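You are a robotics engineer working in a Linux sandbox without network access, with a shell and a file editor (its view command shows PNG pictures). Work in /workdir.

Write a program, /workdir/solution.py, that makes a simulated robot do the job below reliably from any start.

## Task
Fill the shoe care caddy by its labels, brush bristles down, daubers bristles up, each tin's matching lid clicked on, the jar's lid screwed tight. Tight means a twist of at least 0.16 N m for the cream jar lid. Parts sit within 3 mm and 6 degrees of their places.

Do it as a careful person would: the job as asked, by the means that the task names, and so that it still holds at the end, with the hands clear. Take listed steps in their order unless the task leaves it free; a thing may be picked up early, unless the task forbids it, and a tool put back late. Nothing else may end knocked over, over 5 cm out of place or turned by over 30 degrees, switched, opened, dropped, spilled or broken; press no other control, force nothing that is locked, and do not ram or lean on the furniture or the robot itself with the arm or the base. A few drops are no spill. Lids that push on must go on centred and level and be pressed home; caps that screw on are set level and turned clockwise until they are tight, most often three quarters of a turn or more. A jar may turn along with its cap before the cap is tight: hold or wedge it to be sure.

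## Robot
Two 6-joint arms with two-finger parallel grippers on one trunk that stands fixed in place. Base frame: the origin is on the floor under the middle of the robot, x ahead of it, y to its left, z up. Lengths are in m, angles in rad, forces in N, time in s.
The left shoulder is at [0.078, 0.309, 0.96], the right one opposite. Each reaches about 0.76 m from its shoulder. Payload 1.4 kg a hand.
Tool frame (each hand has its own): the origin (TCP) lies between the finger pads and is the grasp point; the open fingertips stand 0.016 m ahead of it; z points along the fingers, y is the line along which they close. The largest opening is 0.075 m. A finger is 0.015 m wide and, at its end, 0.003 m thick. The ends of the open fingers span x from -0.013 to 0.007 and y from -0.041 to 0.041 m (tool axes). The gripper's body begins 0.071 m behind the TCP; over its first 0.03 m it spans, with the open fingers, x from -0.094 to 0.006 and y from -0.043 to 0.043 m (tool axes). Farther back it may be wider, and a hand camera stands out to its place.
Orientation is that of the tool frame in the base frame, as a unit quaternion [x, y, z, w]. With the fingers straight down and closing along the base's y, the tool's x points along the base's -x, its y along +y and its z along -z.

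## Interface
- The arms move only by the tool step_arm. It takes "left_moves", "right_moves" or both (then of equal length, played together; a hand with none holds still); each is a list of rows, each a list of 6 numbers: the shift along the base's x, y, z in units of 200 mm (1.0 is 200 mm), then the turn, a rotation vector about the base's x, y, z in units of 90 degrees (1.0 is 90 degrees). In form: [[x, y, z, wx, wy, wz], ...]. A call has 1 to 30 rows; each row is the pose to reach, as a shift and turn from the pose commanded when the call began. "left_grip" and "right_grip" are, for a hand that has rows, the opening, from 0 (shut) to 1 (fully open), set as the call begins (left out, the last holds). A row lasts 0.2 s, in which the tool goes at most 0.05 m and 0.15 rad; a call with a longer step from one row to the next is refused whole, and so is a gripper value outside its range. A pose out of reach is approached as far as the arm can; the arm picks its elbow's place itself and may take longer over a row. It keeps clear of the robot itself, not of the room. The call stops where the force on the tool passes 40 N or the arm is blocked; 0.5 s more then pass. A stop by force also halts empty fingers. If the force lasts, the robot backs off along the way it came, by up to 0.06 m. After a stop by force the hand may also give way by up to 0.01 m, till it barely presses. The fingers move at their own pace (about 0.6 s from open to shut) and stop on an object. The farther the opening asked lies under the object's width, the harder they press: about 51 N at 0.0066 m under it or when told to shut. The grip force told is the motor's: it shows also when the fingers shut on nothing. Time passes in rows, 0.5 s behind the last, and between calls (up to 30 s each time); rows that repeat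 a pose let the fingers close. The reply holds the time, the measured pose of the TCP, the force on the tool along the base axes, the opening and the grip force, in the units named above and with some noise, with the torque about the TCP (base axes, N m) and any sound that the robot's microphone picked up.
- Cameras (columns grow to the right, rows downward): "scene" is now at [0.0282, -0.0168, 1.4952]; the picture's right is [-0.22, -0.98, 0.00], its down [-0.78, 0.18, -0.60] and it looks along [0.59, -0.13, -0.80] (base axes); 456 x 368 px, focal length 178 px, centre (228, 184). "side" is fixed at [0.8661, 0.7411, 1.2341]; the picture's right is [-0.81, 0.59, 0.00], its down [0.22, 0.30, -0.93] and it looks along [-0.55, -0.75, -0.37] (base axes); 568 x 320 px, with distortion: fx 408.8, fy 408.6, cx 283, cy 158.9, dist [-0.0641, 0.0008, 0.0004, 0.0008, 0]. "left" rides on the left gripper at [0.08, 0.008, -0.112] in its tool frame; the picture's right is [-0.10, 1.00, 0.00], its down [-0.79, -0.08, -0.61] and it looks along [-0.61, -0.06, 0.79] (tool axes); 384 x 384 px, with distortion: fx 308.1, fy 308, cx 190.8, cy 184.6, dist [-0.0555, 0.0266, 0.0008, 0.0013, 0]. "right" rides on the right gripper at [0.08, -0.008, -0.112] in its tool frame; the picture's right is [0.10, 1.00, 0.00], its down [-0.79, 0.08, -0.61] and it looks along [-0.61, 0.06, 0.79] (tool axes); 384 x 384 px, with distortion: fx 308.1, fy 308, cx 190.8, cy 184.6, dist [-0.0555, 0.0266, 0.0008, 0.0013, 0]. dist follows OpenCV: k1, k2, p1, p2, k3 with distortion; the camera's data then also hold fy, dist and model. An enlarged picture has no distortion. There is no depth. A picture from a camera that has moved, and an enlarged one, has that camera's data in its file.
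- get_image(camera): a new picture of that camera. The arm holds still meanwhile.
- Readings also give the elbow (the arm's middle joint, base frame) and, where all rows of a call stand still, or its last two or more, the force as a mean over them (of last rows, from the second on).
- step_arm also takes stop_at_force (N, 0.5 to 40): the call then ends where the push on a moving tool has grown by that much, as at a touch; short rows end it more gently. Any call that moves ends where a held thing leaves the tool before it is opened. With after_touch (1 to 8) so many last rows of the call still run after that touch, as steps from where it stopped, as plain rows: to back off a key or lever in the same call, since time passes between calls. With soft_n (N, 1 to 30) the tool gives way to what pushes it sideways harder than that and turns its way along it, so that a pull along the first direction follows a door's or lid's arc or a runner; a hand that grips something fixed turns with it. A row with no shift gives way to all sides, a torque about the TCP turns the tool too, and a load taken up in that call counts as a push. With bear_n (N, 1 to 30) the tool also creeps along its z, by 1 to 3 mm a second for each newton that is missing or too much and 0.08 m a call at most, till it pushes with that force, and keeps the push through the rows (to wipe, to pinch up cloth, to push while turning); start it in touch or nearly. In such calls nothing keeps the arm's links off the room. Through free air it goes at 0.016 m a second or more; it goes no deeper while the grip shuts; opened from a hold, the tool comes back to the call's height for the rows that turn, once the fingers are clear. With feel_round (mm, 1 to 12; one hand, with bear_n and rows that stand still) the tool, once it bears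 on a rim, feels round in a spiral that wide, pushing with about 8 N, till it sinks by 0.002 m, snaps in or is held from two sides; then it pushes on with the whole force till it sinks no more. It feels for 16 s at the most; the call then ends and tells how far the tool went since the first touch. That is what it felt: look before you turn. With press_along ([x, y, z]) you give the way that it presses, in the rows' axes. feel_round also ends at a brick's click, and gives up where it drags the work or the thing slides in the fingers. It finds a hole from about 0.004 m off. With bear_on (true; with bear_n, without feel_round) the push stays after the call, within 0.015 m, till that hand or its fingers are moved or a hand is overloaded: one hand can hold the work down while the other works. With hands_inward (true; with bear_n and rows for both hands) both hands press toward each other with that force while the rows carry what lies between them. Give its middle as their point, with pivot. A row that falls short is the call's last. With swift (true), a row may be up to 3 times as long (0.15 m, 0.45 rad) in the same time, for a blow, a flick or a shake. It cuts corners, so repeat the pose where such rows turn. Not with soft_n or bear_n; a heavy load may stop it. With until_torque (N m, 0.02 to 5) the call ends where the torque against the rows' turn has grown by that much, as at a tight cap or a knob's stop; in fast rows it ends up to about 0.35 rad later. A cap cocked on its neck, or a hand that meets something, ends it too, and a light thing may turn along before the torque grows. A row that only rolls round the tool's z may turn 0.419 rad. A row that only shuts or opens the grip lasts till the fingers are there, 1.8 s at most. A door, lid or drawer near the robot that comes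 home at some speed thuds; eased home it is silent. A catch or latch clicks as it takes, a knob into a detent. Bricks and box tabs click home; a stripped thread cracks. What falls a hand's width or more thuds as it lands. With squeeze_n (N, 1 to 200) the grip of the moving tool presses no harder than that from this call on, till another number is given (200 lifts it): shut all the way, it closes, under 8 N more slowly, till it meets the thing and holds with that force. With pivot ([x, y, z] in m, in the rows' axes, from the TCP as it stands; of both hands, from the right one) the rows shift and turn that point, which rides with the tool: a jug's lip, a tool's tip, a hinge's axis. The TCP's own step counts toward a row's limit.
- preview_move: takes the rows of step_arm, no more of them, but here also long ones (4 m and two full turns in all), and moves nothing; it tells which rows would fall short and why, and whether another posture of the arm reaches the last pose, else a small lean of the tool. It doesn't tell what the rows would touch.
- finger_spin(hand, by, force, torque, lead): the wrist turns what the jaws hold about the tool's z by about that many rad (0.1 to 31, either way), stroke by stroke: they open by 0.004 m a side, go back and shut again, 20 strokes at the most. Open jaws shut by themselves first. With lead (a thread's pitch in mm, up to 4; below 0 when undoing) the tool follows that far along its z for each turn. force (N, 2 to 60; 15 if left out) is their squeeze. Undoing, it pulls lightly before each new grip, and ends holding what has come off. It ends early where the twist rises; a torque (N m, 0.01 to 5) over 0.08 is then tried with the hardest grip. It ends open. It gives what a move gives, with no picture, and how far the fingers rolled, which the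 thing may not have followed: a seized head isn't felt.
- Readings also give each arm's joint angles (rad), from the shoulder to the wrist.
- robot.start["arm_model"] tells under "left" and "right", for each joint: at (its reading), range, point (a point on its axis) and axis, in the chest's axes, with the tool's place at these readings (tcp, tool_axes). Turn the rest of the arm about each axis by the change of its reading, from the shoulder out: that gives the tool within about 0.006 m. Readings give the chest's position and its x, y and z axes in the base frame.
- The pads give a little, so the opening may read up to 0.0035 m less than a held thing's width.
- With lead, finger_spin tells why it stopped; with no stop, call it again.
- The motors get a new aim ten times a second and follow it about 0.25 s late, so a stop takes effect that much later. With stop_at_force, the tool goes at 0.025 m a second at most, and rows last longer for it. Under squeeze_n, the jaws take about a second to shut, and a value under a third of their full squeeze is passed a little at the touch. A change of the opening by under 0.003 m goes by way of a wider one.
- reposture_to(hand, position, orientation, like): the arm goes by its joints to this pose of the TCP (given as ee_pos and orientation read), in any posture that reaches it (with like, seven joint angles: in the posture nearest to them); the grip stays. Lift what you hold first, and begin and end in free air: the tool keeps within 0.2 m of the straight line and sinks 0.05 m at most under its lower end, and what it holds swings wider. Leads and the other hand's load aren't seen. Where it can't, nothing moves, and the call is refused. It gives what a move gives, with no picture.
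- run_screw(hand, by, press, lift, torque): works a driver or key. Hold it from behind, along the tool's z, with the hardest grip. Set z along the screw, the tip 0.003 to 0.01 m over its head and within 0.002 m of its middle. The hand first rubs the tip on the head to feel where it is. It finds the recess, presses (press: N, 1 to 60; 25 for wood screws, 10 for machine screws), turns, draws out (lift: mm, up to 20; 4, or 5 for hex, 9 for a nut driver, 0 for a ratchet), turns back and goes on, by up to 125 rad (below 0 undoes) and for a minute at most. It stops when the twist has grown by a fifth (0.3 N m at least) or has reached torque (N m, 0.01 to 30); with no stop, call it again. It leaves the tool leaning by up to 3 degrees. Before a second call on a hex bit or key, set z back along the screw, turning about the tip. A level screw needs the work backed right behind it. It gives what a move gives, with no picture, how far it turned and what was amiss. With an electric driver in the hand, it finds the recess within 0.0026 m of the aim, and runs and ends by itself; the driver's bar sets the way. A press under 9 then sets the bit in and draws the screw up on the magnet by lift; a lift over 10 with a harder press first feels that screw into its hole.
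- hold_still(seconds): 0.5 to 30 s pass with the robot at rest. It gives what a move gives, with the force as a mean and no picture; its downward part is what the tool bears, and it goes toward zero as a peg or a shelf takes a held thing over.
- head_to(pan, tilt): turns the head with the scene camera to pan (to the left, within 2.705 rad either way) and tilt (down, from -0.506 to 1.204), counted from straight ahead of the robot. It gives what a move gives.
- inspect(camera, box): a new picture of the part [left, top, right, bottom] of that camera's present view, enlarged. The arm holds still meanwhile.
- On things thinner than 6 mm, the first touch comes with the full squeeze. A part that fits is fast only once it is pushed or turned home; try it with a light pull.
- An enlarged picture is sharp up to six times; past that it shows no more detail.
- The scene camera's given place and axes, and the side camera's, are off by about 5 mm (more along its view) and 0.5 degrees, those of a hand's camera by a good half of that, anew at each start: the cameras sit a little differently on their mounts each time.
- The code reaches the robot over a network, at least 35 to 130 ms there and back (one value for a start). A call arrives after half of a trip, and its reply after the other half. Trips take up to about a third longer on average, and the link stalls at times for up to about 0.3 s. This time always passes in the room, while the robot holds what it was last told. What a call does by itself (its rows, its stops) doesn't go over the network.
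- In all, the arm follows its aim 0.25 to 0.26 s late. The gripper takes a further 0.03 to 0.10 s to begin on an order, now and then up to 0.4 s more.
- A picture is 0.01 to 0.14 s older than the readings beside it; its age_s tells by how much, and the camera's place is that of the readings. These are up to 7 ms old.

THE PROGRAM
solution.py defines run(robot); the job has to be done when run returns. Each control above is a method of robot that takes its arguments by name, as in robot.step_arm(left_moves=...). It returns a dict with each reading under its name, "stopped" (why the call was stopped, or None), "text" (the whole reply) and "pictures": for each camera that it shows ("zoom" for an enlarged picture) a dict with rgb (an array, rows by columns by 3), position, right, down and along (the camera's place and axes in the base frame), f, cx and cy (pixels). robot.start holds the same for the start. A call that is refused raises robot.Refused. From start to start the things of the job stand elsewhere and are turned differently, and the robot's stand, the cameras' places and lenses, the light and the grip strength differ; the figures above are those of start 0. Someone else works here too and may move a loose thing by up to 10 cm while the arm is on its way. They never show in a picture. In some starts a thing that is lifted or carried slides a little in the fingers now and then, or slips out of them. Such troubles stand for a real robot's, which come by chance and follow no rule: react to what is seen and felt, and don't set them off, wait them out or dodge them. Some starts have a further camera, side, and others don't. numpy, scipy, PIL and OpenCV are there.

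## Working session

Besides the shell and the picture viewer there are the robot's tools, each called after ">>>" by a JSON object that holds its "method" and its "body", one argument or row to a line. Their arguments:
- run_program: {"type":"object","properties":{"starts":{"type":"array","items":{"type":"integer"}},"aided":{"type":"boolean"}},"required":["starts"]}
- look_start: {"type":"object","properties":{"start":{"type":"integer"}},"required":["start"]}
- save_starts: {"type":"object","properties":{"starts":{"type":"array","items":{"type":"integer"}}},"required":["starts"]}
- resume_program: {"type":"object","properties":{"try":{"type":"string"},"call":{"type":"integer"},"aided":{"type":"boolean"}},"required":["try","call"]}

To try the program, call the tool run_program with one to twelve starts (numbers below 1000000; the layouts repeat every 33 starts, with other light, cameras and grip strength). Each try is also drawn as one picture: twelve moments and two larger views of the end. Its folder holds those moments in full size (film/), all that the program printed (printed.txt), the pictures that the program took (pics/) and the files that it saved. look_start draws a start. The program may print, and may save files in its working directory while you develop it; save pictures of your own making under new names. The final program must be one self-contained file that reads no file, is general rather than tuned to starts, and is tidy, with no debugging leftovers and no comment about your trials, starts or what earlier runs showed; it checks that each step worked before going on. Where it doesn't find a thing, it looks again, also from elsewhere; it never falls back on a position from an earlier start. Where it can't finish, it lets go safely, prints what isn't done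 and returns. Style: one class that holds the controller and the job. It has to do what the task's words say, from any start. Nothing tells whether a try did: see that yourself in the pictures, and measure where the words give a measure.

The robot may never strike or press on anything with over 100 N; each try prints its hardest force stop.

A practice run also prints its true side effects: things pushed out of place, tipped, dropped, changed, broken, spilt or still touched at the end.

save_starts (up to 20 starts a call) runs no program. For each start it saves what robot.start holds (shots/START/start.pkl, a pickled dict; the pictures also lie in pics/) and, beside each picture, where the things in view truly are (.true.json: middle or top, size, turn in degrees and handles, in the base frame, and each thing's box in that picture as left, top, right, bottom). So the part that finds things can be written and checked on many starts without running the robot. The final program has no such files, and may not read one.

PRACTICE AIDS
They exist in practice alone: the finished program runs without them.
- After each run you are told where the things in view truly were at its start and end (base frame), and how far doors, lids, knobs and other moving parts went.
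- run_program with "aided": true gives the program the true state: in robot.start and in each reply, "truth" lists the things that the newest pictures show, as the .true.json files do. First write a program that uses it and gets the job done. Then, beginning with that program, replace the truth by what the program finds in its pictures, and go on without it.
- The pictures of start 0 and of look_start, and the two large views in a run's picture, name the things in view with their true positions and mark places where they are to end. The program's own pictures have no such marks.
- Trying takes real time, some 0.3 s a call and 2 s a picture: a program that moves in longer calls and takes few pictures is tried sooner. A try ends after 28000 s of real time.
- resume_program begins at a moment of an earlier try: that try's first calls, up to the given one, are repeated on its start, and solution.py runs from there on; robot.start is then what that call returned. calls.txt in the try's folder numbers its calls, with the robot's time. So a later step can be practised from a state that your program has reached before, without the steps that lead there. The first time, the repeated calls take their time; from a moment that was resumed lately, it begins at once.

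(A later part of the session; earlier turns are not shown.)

```bash
cd /workdir; wc -l src/*.py; cat build.py; cat src/a_head.py src/a_head2.py
```

```text
  202 src/a_head.py
   69 src/a_head2.py
  140 src/b_tables.py
   16 src/c_aaa.py
  187 src/c_vision.py
  157 src/d_survey.py
  209 src/e_arm.py
  179 src/f_plan.py
   71 src/g_job.py
 1230 total
import glob
s=''.join(open(f).read() for f in sorted(glob.glob('/workdir/src/*.py')))
open('/workdir/dev/job.py','w').write(s)
print(len(s.splitlines()),'lines')
"""Fills the shoe care caddy by its labels and closes the tins and the jar.

All poses are 4 x 4 matrices in the caddy's frame: origin on the work board under the
caddy's middle, x away from the robot, y to its left, z up. Tables are in millimetres.
"""
from types import SimpleNamespace as Record

import cv2
import numpy as np
from scipy.spatial.transform import Rotation

MM = 0.001
DEG = np.pi / 180
X, Y, Z = np.eye(3)


# ---------------------------------------------------------------- geometry

def pose(shift=(0, 0, 0), turn=(0, 0, 0)):
    """Poses from shifts and rotation vectors, singly or in stacks."""
    shift, turn = np.broadcast_arrays(np.asarray(shift, float), np.asarray(turn, float))
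    T = np.zeros(shift.shape[:-1] + (4, 4))
    T[..., :3, :3] = Rotation.from_rotvec(turn.reshape(-1, 3).copy()).as_matrix().reshape(T[..., :3, :3].shape)
    T[..., :3, 3] = shift
    T[..., 3, 3] = 1
    return T


def spin(axis, angle):
    return pose(turn=np.asarray(angle, float)[..., None] * axis)


def inv(T):
    out = T.copy()
    out[..., :3, :3] = np.swapaxes(T[..., :3, :3], -1, -2)
    out[..., :3, 3] = -np.einsum('...ji,...j->...i', T[..., :3, :3], T[..., :3, 3])
    return out


def apply(T, points):
    """Carries (n, 3) points by a pose or a stack of poses."""
    return points @ np.swapaxes(T[..., :3, :3], -1, -2) + T[..., None, :3, 3]


def gap(A, B):
    """Shift and rotation vector that lead from pose A to pose B."""
    R = B[..., :3, :3] @ np.swapaxes(A[..., :3, :3], -1, -2)
    turn = Rotation.from_matrix(R.reshape(-1, 3, 3)).as_rotvec().reshape(R.shape[:-1])
    return np.concatenate([B[..., :3, 3] - A[..., :3, 3], turn], -1)


def moved(T, step):
    """The pose after a shift and a turn about its own origin; undoes gap."""
    step = np.asarray(step, float)
    out = pose(turn=step[..., 3:]) @ T
    out[..., :3, 3] = T[..., :3, 3] + step[..., :3]
    return out


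def raised(T, height):
    return pose(np.asarray(height, float)[..., None] * Z) @ T


def frame(origin, *axes):
    """The pose whose axes come nearest to the given ones."""
    u, _, vt = np.linalg.svd(np.column_stack(axes))
    T = pose(origin)
    T[:3, :3] = u @ vt
    return T


def norm(v):
    return np.linalg.norm(v, axis=-1)


def unit(v):
    return v / (norm(v)[..., None] + 1e-12)


def slope(T):
    """Angle between a pose's z and the vertical."""
    return np.arccos(np.clip(T[..., 2, 2], -1, 1))


def box_distance(points, boxes):
    """Signed distance to the nearest of some boxes (x0, x1, y0, y1, z0, z1)."""
    best = np.full(points.shape[:-1], np.inf)
    for box in boxes:
        d = np.maximum(box[::2] - points, points - box[1::2])
        best = np.minimum(best, norm(np.maximum(d, 0)) + np.minimum(d.max(-1), 0))
    return best


# ---------------------------------------------------------------- outlines and shapes

def contour(corners, paints, closed=True, spacing=4.0, normal=Z):
    """Edge points along a polygon; its inside lies to the left, seen against the normal."""
    corners = np.array(corners, float)
    ends = np.roll(corners, -1, 0) if closed else corners[1:]
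    points, tangents = [], []
    for a, b in zip(corners, ends):
        n = max(1, round(norm(b - a) / spacing))
        points += [a + (b - a) * (k + 0.5) / n for k in range(n)]
        tangents += [unit(b - a)] * n
    return Record(points=np.array(points) * MM, tangents=np.array(tangents), outward=np.cross(tangents, normal),
                  paints=np.tile([PAINTS.index(p) for p in paints], (len(points), 1)))


def rectangle(x0, x1, y0, y1, z):
    return [(x0, y0, z), (x1, y0, z), (x1, y1, z), (x0, y1, z)]


def circle(x, y, z, radius, n=32):
    radius /= np.cos(np.pi / n)
    return [(x + radius * np.cos(a), y + radius * np.sin(a), z) for a in np.arange(n) * 2 * np.pi / n]


def joined(records):
    return Record(**{key: np.concatenate([vars(r)[key] for r in records]) for key in vars(records[0])})


def picked(record, index):
    return Record(**{key: value[index] for key, value in vars(record).items()})


def carried(T, edges):
    R = T[:3, :3].T
    return Record(points=apply(T, edges.points), tangents=edges.tangents @ R, outward=edges.outward @ R,
                  paints=edges.paints)


def loft(profile, core=(0, 0)):
    """A solid whose profile (radius, height, paint from there on) is swept round a rectangular core."""
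    r, z = np.array([row[:2] for row in profile], float).T * MM
    paints = np.array([PAINTS.index(row[2]) for row in profile[:-1]])
    core = np.array(core) * MM
    if core.any():
        anchors, angles = [], []
        corners = core * [(1, 1), (-1, 1), (-1, -1), (1, -1)]
        for k, (a, b) in enumerate(zip(corners, np.roll(corners, -1, 0))):
            n = round(norm(b - a) / 0.004)
            anchors += [a] * 5 + [a + (b - a) * (i + 0.5) / n for i in range(n)]
            angles += list(k + np.linspace(0, 1, 5)) + [k + 1] * n
        anchors, angles = np.array(anchors), np.array(angles) * np.pi / 2
    else:
        n = 56 if r.max() > 0.015 else 28
        anchors, angles = np.zeros((n, 2)), np.arange(n) * 2 * np.pi / n
    radial = np.column_stack([np.cos(angles), np.sin(angles), 0 * angles])
    anchors = np.column_stack([anchors, 0 * angles]) * (r > 0)[:, None, None]
    points = anchors + r[:, None, None] * radial + z[:, None, None] * Z
    dr, dz = unit(np.column_stack([np.diff(r), np.diff(z)])).T
    normals = dz[:, None, None] * radial - dr[:, None, None] * Z

    step = np.roll(points, -1, 1) - points
    area = norm(np.cross(points[1:] - points[:-1], step[1:] + step[:-1])).ravel()
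    draw = np.searchsorted(np.cumsum(area), (np.arange(400) + 0.5) / 400 * area.sum())
    i, j = np.unravel_index(draw, normals.shape[:2])
    t = 0.1 + 0.8 * (np.arange(400) * 0.618 % 1)[:, None]
    t = np.where(r[i, None] == 0, np.sqrt(t), np.where(r[i + 1, None] == 0, 1 - np.sqrt(t), t))
    skin = Record(points=points[i, j] * (1 - t) + points[i + 1, j] * t, normals=normals[i, j], paints=paints[i])

    convex = dr[:-1] * dz[1:] - dz[:-1] * dr[1:] > 1e-3
    slabs = [(min(r[k], r[k + 1]), z[k], z[k + 1]) for k in range(len(dz)) if z[k + 1] - z[k] > 0.9 * MM]
    return Record(points=points, normals=normals, tangents=np.cross(Z, radial), paints=paints, convex=convex,
                  skin=skin, hull=points[1:-1][convex][:, ::2].reshape(-1, 3), slabs=slabs, core=core,
                  half=core + r.max(), height=z.max(), round=not core.any())


def shape_distance(shape, T, points):
    """Signed distance from points to a lofted solid at pose T."""
    p = (points - T[:3, 3]) @ T[:3, :3]
    reach = norm(np.maximum(abs(p[..., :2]) - shape.core, 0))
    best = np.full(reach.shape, np.inf)
    for radius, low, high in shape.slabs:
        a, b = reach - radius, np.maximum(low - p[..., 2], p[..., 2] - high)
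        best = np.minimum(best, np.hypot(np.maximum(a, 0), np.maximum(b, 0)) + np.minimum(np.maximum(a, b), 0))
    return best


def outline(shape, T, eye):
    """The silhouette and the paint borders that a lofted solid shows to an eye."""
    P, N, paints = shape.points, shape.normals, shape.paints
    facing = (N * (apply(inv(T), eye[None]) - P[:-1])).sum(-1)
    below, above = facing[:-1] > 0, facing[1:] > 0
    i, j = np.nonzero((below != above) & shape.convex[:, None])
    found = [Record(points=P[i + 1, j], tangents=shape.tangents[j], outward=N[i, j] + N[i + 1, j],
                    paints=np.column_stack([paints[i + above[i, j]], 0 * i]))]
    i, j = np.nonzero(below & above & (paints[:-1] != paints[1:])[:, None])
    found.append(Record(points=P[i + 1, j], tangents=shape.tangents[j], outward=unit(P[i + 2, j] - P[i + 1, j]),
                        paints=np.column_stack([paints[i], paints[i + 1]])))
    for i, j in zip(*np.nonzero(facing * np.roll(facing, -1, 1) < 0)):
        k = (j + 1) % P.shape[1]
        t = facing[i, j] / (facing[i, j] - facing[i, k])
        a, b = P[i:i + 2, j] * (1 - t) + P[i:i + 2, k] * t
        n = int(norm(b - a) / 0.0025)
        if n:
            found.append(Record(points=a + (b - a) * (np.arange(n)[:, None] + 0.5) / n,
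                                tangents=np.tile(unit(b - a), (n, 1)), outward=np.tile(N[i, j], (n, 1)),
                                paints=np.tile([paints[i], 0], (n, 1))))
    return carried(T, joined(found))


# ---------------------------------------------------------------- the robot

JOINT_LOW = np.array([-2.58, -1.536, 0.42, -1.536, 0.035, -2.059]) + 0.04
JOINT_HIGH = np.array([2.58, 2.059, 3.054, 1.536, 3.107, 2.059]) - 0.04
JOINT_MIDDLE = np.array([0.3, 0.6, 1.3, 0.9, np.pi / 2, 0])
UPPER_ARM, FOREARM, FOREARM_RISE = 0.264, 0.245, 0.06
TRUNK = np.array([(-0.3, 0.17, -0.43, 0.43, 0.8, 0.903), (0.0, 0.12, 0.24, 0.36, 0.8, 1.02),
                  (0.0, 0.12, -0.36, -0.24, 0.8, 1.02), (-0.06, 0.06, -0.06, 0.06, 0.8, 1.6)])
FINGERS_DOWN = spin(Y, np.pi)
FULL_OPENING = 75.2 * MM

# How far a joint's aim must lead it to overcome friction, and half the play in its gear.
FRICTION_LEAD = np.array([0.4, 1.2, 1.2, 0.8, 0.8, 0.7]) * DEG
PLAY = 0.2 * DEG

# An arm's errors: joint zeros, joint gains, gear play, the arm's stand, and a rest that holds only nearby.
ERROR_MEAN = np.r_[np.zeros(12), np.array([0.2, 0.08, 0.05, 0.12, 0.12, 0.2]) * DEG, np.zeros(12)]
ERROR_SPREAD = np.r_[np.array([1.0, 1.0, 1.2, 2.5, 2.5, 2.5]) * DEG, [0.003, 0.005, 0.005, 0.012, 0.012, 0.004],
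                     [0.08 * DEG] * 6, [10 * MM] * 3, [0.8 * DEG] * 3, [0.7 * MM] * 3, [0.18 * DEG] * 3]

# The finger's silhouette in the hand camera: tool x, distance outside the pad, tool z.
FINGER_OUTLINE = [(7, 23.4, -54.2), (7, 6.7, -14.3), (7, 1.8, 12.8), (4.8, 0, 15.1), (-8, 0, 14.1), (-40.5, 0, -33.3)]
NIP = np.array([-0.5, 0, 11]) * MM

# Balls (x, y, z, radius) round a shut finger and round the gripper's body, each with a margin.
FINGER_BALLS = np.array([(x, thick / 2, z, thick / 2 + margin) for z, thick, margin, xs in (
    (14, 2.5, 1.2, (-7, 0, 6)), (7, 3.5, 1.5, (-11, -3, 5)), (0, 4.5, 2, (-16, -6, 5)), (-8, 6, 2, (-21, -9, 4)),
    (-17, 8, 3, (-26, -12, 3)), (-29, 13, 3, (-32, -15, 1)), (-43, 19, 3, (-39, -20, -2)),
    (-58, 25, 3, (-47, -26, -5))) for x in xs]) * MM
BODY_BALLS = np.array([(x, y, -82, 16) for x in (-85, -58, -30, -3) for y in (-34, 0, 34)]
                      + [(-44, 0, -118, 35), (-44, 0, -155, 35), (10, 0, -122, 12), (34, 0, -119, 11),
                         (56, 0, -116, 11), (80, 0, -112, 24)]) * MM
WRIST_BALLS = np.array([(0, 0, 0, 45), (35, 0, 55, 40), (74, 0, 0, 38), (74, 0, 55, 38)]) * MM
FOREARM_BALLS = np.array([(120, 0, 60, 40), (185, 0, 60, 40)]) * MM


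def links(side, q):
    """Shoulder, elbow, wrist, hand and tool of an arm, from its stand, for joint angles or stacks of them."""
    shoulder = spin(Z, -side * q[..., 0]) @ pose(0.02 * X, q[..., 1:2] * Y)
    elbow = shoulder @ pose(UPPER_ARM * Z, (q[..., 2:3] - np.pi / 2) * Y)
    wrist = elbow @ pose(FOREARM * X + FOREARM_RISE * Z, q[..., 3:4] * Y)
    hand = wrist @ pose(0.074 * X, side * (q[..., 4:5] - np.pi / 2) * Z)
    tool = hand @ spin(X, -side * q[..., 5]) @ pose((0.1663, 0, -0.044), np.pi / 2 * Y)
    return shoulder, elbow, wrist, hand, tool


def joints(side, tool):
    """Joint angles for tool poses given from the arm's stand; NaN where out of reach."""
    hand = tool[..., :3, 3] - 0.044 * tool[..., :3, 0] - 0.1663 * tool[..., :3, 2]
    azimuth = np.arctan2(hand[..., 1], hand[..., 0])
    M = spin(Z, -azimuth) @ tool @ spin(Y, -np.pi / 2)
    pitch = np.arctan2(-M[..., 2, 0], M[..., 0, 0])
    out = norm(hand[..., :2]) - 0.02 - 0.074 * np.cos(pitch)
    up = hand[..., 2] + 0.074 * np.sin(pitch)
    forearm = np.hypot(FOREARM, FOREARM_RISE)
    cosine = (out ** 2 + up ** 2 - UPPER_ARM ** 2 - forearm ** 2) / (2 * UPPER_ARM * forearm)
    bend = np.arccos(np.where(abs(cosine) <= 1, cosine, np.nan))
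    lean = np.arctan2(out, up) - np.arctan2(forearm * np.sin(bend), UPPER_ARM + forearm * np.cos(bend))
    elbow = bend + np.arctan2(FOREARM_RISE, FOREARM)
    return np.stack([-side * azimuth, lean, elbow, pitch - lean - elbow + np.pi / 2,
                     np.pi / 2 + side * np.arcsin(np.clip(M[..., 1, 0], -1, 1)),
                     -side * np.arctan2(-M[..., 1, 2], M[..., 1, 1])], -1)


def joint_room(q):
    """The least distance of any joint from its limits; negative when out of reach."""
    return np.nan_to_num(np.minimum(q - JOINT_LOW, JOINT_HIGH - q).min(-1), nan=-1.0)
```

```bash
cd /workdir; cat src/b_tables.py src/c_aaa.py
```

```text
# ---------------------------------------------------------------- the work station

# Each paint's colour once the board is balanced to its own, and the shades it takes in shadow and gloss.
COLOURS = {
    'any': ((128, 128, 128), 0.0, 9.0),
    'board': ((137, 158, 125), 0.4, 1.5),
    'rim': ((200, 170, 120), 0.4, 1.5),
    'wood': ((140, 88, 54), 0.3, 1.6),
    'pocket': ((100, 60, 38), 0.2, 2.0),
    'paper': ((240, 235, 215), 0.4, 1.3),
    'metal': ((190, 190, 180), 0.4, 1.5),
    'black': ((42, 42, 42), 0.1, 2.2),
    'brown': ((110, 68, 46), 0.3, 1.8),
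    'red': ((160, 42, 42), 0.3, 1.9),
    'green': ((55, 110, 80), 0.3, 1.7),
    'china': ((225, 220, 205), 0.4, 1.3),
    'cream': ((235, 220, 180), 0.4, 1.3),
    'beech': ((195, 145, 80), 0.35, 1.5),
    'yellow': ((210, 180, 85), 0.35, 1.4),
}
PAINTS = list(COLOURS)
TYPICAL, DARKEST, BRIGHTEST = (np.array([c[k] for c in COLOURS.values()], float) for k in range(3))

BOARD_HEIGHT = 0.76
TABLE = np.array([-190, 600, -800, 800, -50, -11]) * MM
BOARD = np.array([-152.5, 112.5, -410, 410, -11, 0]) * MM
STANDS = [(10, 190), (-55, 190)]
FIXTURES = np.array([(-94, 94, -153, 153, 0, 8), (-91, 8, -150, 150, 0, 21), (8, 91, -150, 150, 0, 27),
                     (8, 91, -150, -48, 0, 42)] + [(x - 16, x + 16, y - 16, y + 16, 0, 25) for x, y in STANDS]) * MM
GROUND = np.vstack([TABLE, BOARD, FIXTURES])
# The shoe rack, its spare shelf, the shoes and the spray bottle stand behind the board.
KEEP_OUT = np.array([(178, 450, -55, 205, -11, 175), (125, 450, 215, 470, -11, 5), (190, 450, -380, -55, -11, 160),
                     (165, 260, -465, -365, -11, 245)]) * MM
WORK_AREA = np.array([-190, 175, -530, 540, -11, 60]) * MM

LABELS = joined([contour(rectangle(*label), ('paper', 'wood'), spacing=5.0) for label in (
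    [(-86.8, -69.6, y - 28.15, y + 28.15, 22.5) for y in (111, 37, -37, -111)]
    + [(17.2, 34.5, 54.4, 110.6, 27.9), (17.2, 34.5, -44.2, 2.1, 27.9),
       (17.2, 34.5, -97.3, -50.9, 42.9), (17.2, 34.5, -147.3, -100.9, 42.9)])])
LANDMARKS = joined(
    [LABELS,
     contour(rectangle(-145.7, -131.6, -50.1, 50.1, 0.5), ('paper', 'board'), spacing=6.0),
     contour(rectangle(-148.8, 108.8, -406.3, 406.3, 0.3), ('board', 'rim'), spacing=12.0)]
    + [contour(rim, ('pocket', 'wood'), spacing=6.0) for rim in (
        [circle(-36.5, y, 21, 26.9) for y in (111, 37, -37)]
        + [circle(-36.5, -111, 21, 23.3), circle(65.5, -73.8, 42, 7.4, 14), circle(65.5, -123.8, 42, 7.4, 14),
           rectangle(43.7, 83.9, 21.5, 143.3, 27), rectangle(50.3, 77.5, -39.6, -2.4, 27)])])


def tin_shape(paint):
    return loft([(0, 0, paint), (26, 0, paint), (26, 12, paint), (27.3, 12.1, paint), (27.3, 14, paint),
                 (25.3, 14.1, 'metal'), (25.3, 27, 'metal'), (24.7, 27, paint), (0, 27, paint)])


def lid_shape(paint, radius, height):
    return loft([(0, 0, paint), (radius, 0, paint), (radius, height - 2, paint), (radius - 0.6, height - 0.6, paint),
                 (radius - 2, height, paint), (0, height, paint)])


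def dauber_shape(paint):
    return loft([(0, 0, 'beech'), (6.5, 0, 'beech'), (6.5, 68, 'beech'), (11, 72, 'beech'), (11, 80, 'beech'),
                 (9.5, 80, paint), (9.5, 99, paint), (0, 99, paint)])


JAR = loft([(0, 0, 'china'), (22.5, 0, 'china'), (22.5, 16, 'green'), (22.5, 33, 'china'), (22.5, 38, 'china'),
            (19.5, 39, 'china'), (19.5, 52, 'china'), (17.5, 52, 'cream'), (0, 52, 'cream')])
BRUSH = loft([(0, 0, 'black'), (1, 0, 'black'), (1, 21, 'beech'), (4, 21, 'beech'), (5, 23, 'beech'),
              (5, 34, 'beech'), (4, 36.2, 'beech'), (2, 37, 'beech'), (0, 37, 'beech')], core=(55, 14))
BLOCK = loft([(0, 0, 'yellow'), (1, 0, 'yellow'), (2, 1, 'yellow'), (2, 33, 'yellow'), (1, 34, 'yellow'),
              (0, 34, 'yellow')], core=(16, 11))


def grasps_of(shape, nips):
    """Tool poses on a solid that put the nip at these (x, height, depth), pitched all round; with their costs."""
    yaws = [0] if shape.round or shape.half[0] > 0.03 else [0, np.pi / 2]
    table = [(pose(np.array([x, 0, height]) * MM, yaw * Z) @ spin(Y, pitch) @ FINGERS_DOWN
              @ pose(-NIP + depth * MM * Z), 0.15 * rank + 0.2 * (yaw > 0))
             for rank, (x, height, depth) in enumerate(nips) for yaw in yaws for pitch in np.arange(-18, 18) * 10 * DEG]
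    tools, costs = (np.array(column) for column in zip(*table))
    palm = np.vstack([BODY_BALLS, [(x * MM, 0, -0.06, 0.008) for x in range(-60, 10, 10)]])
    free = (shape_distance(shape, np.eye(4), apply(tools, palm[:, :3])) > palm[:, 3]).all(1)
    return Record(tools=tools[free], costs=costs[free], widths=2 * (abs(tools[free, :2, 1]) @ shape.half))


def part(name, kind, shape, nips, slot=None, depth=0, on=None):
    """A thing to stow, which goes so deep into its slot (x, y, rim) or onto another part."""
    seat = pose((np.array(slot) - depth * Z) * MM, np.pi / 2 * Z) if slot else None
    return Record(name=name, kind=kind, shape=shape, grasps=grasps_of(shape, nips), seat=seat, depth=depth * MM, on=on,
                  pose=None, done=False, failures=0)


def all_parts():
    parts = []
    lid_nips = [(0, 7, 0), (0, 9, 0)]
    for paint, y in (('black', 111), ('brown', 37), ('red', -37)):
        tin = part(f'{paint} tin', 'tin', tin_shape(paint), [(0, 20.5, 0)], (-36.5, y, 21), 9)
        parts += [tin, part(f'{paint} lid', 'lid', lid_shape(paint, 28.5, 15), lid_nips, depth=13, on=tin)]
    jar = part('cream jar', 'jar', JAR, [(0, 24, 4), (0, 29, 0)], (-36.5, -111, 21), 9)
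    brush_nips = [(0, 27, 0), (0, 30, 0), (20, 28, 0), (-20, 28, 0)]
    return parts + [
        jar, part('jar lid', 'cap', lid_shape('green', 23, 16), lid_nips, depth=11, on=jar),
        part('brush', 'brush', BRUSH, brush_nips, (63.8, 82.4, 27), 15),
        part('suede block', 'block', BLOCK, [(0, 18, 2), (0, 22, 0), (0, 26, 0)], (63.9, -21, 27), 15),
        part('black dauber', 'dauber', dauber_shape('black'), [(0, 76, 4)], (65.5, -73.8, 42), 30),
        part('white dauber', 'dauber', dauber_shape('china'), [(0, 76, 4)], (65.5, -123.8, 42), 30)]


def ground_height(points):
    height = np.full(points.shape[:-1], TABLE[5])
    for box in GROUND[1:]:
        over = ((points[..., :2] > box[0:4:2]) & (points[..., :2] < box[1:4:2])).all(-1)
        height = np.where(over, np.maximum(height, box[5]), height)
    return height


def grounded(shape, T):
    """The poses lifted or lowered till the solid touches the table, the board or the caddy."""
    points = apply(T, np.vstack([shape.hull, shape.skin.points[::2]]))
    return raised(T, (ground_height(points) - points[..., 2]).max(-1))


def resting_turns(shape):
    """The ways a solid can rest, each in several yaws and about its middle: upright, on a side, upside down."""
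    half_turn = spin(Z, np.arange(12) * 15 * DEG)
    full_turn = spin(Z, np.arange(16) * 22.5 * DEG)
    upright = half_turn[:1] if shape.round else half_turn
    sides = [spin(X, np.pi / 2)] + ([spin(Y, np.pi / 2)] if not shape.round and shape.half[0] < shape.height else [])
    lying = np.concatenate([full_turn @ side for side in sides])
    return [turns @ pose(-shape.height / 2 * Z) for turns in (upright, lying, upright @ spin(X, np.pi))]


def middle(shape, T):
    return T[..., :3, 3] + T[..., :3, 2] * shape.height / 2


def symmetries(shape):
    """Turns about its own axis that leave a solid as it was."""
    return spin(Z, np.arange(0, 360, 15 if shape.round else 180) * DEG)


class CaddyJob:
    """The robot's controller and the job that it does."""

    def __init__(self, robot):
        self.robot = robot
        self.random = np.random.default_rng(0)
        self.parts = all_parts()
        self.arms = [self.new_arm('left', 1), self.new_arm('right', -1)]
        self.base = np.eye(4)
        self.scene = None
        self.reply = robot.start

    def solids(self, *without):
        """Shape and pose of each part whose place is known."""
        return [(p.shape, p.pose) for p in self.parts if p.pose is not None and not any(p is w for w in without)]
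```

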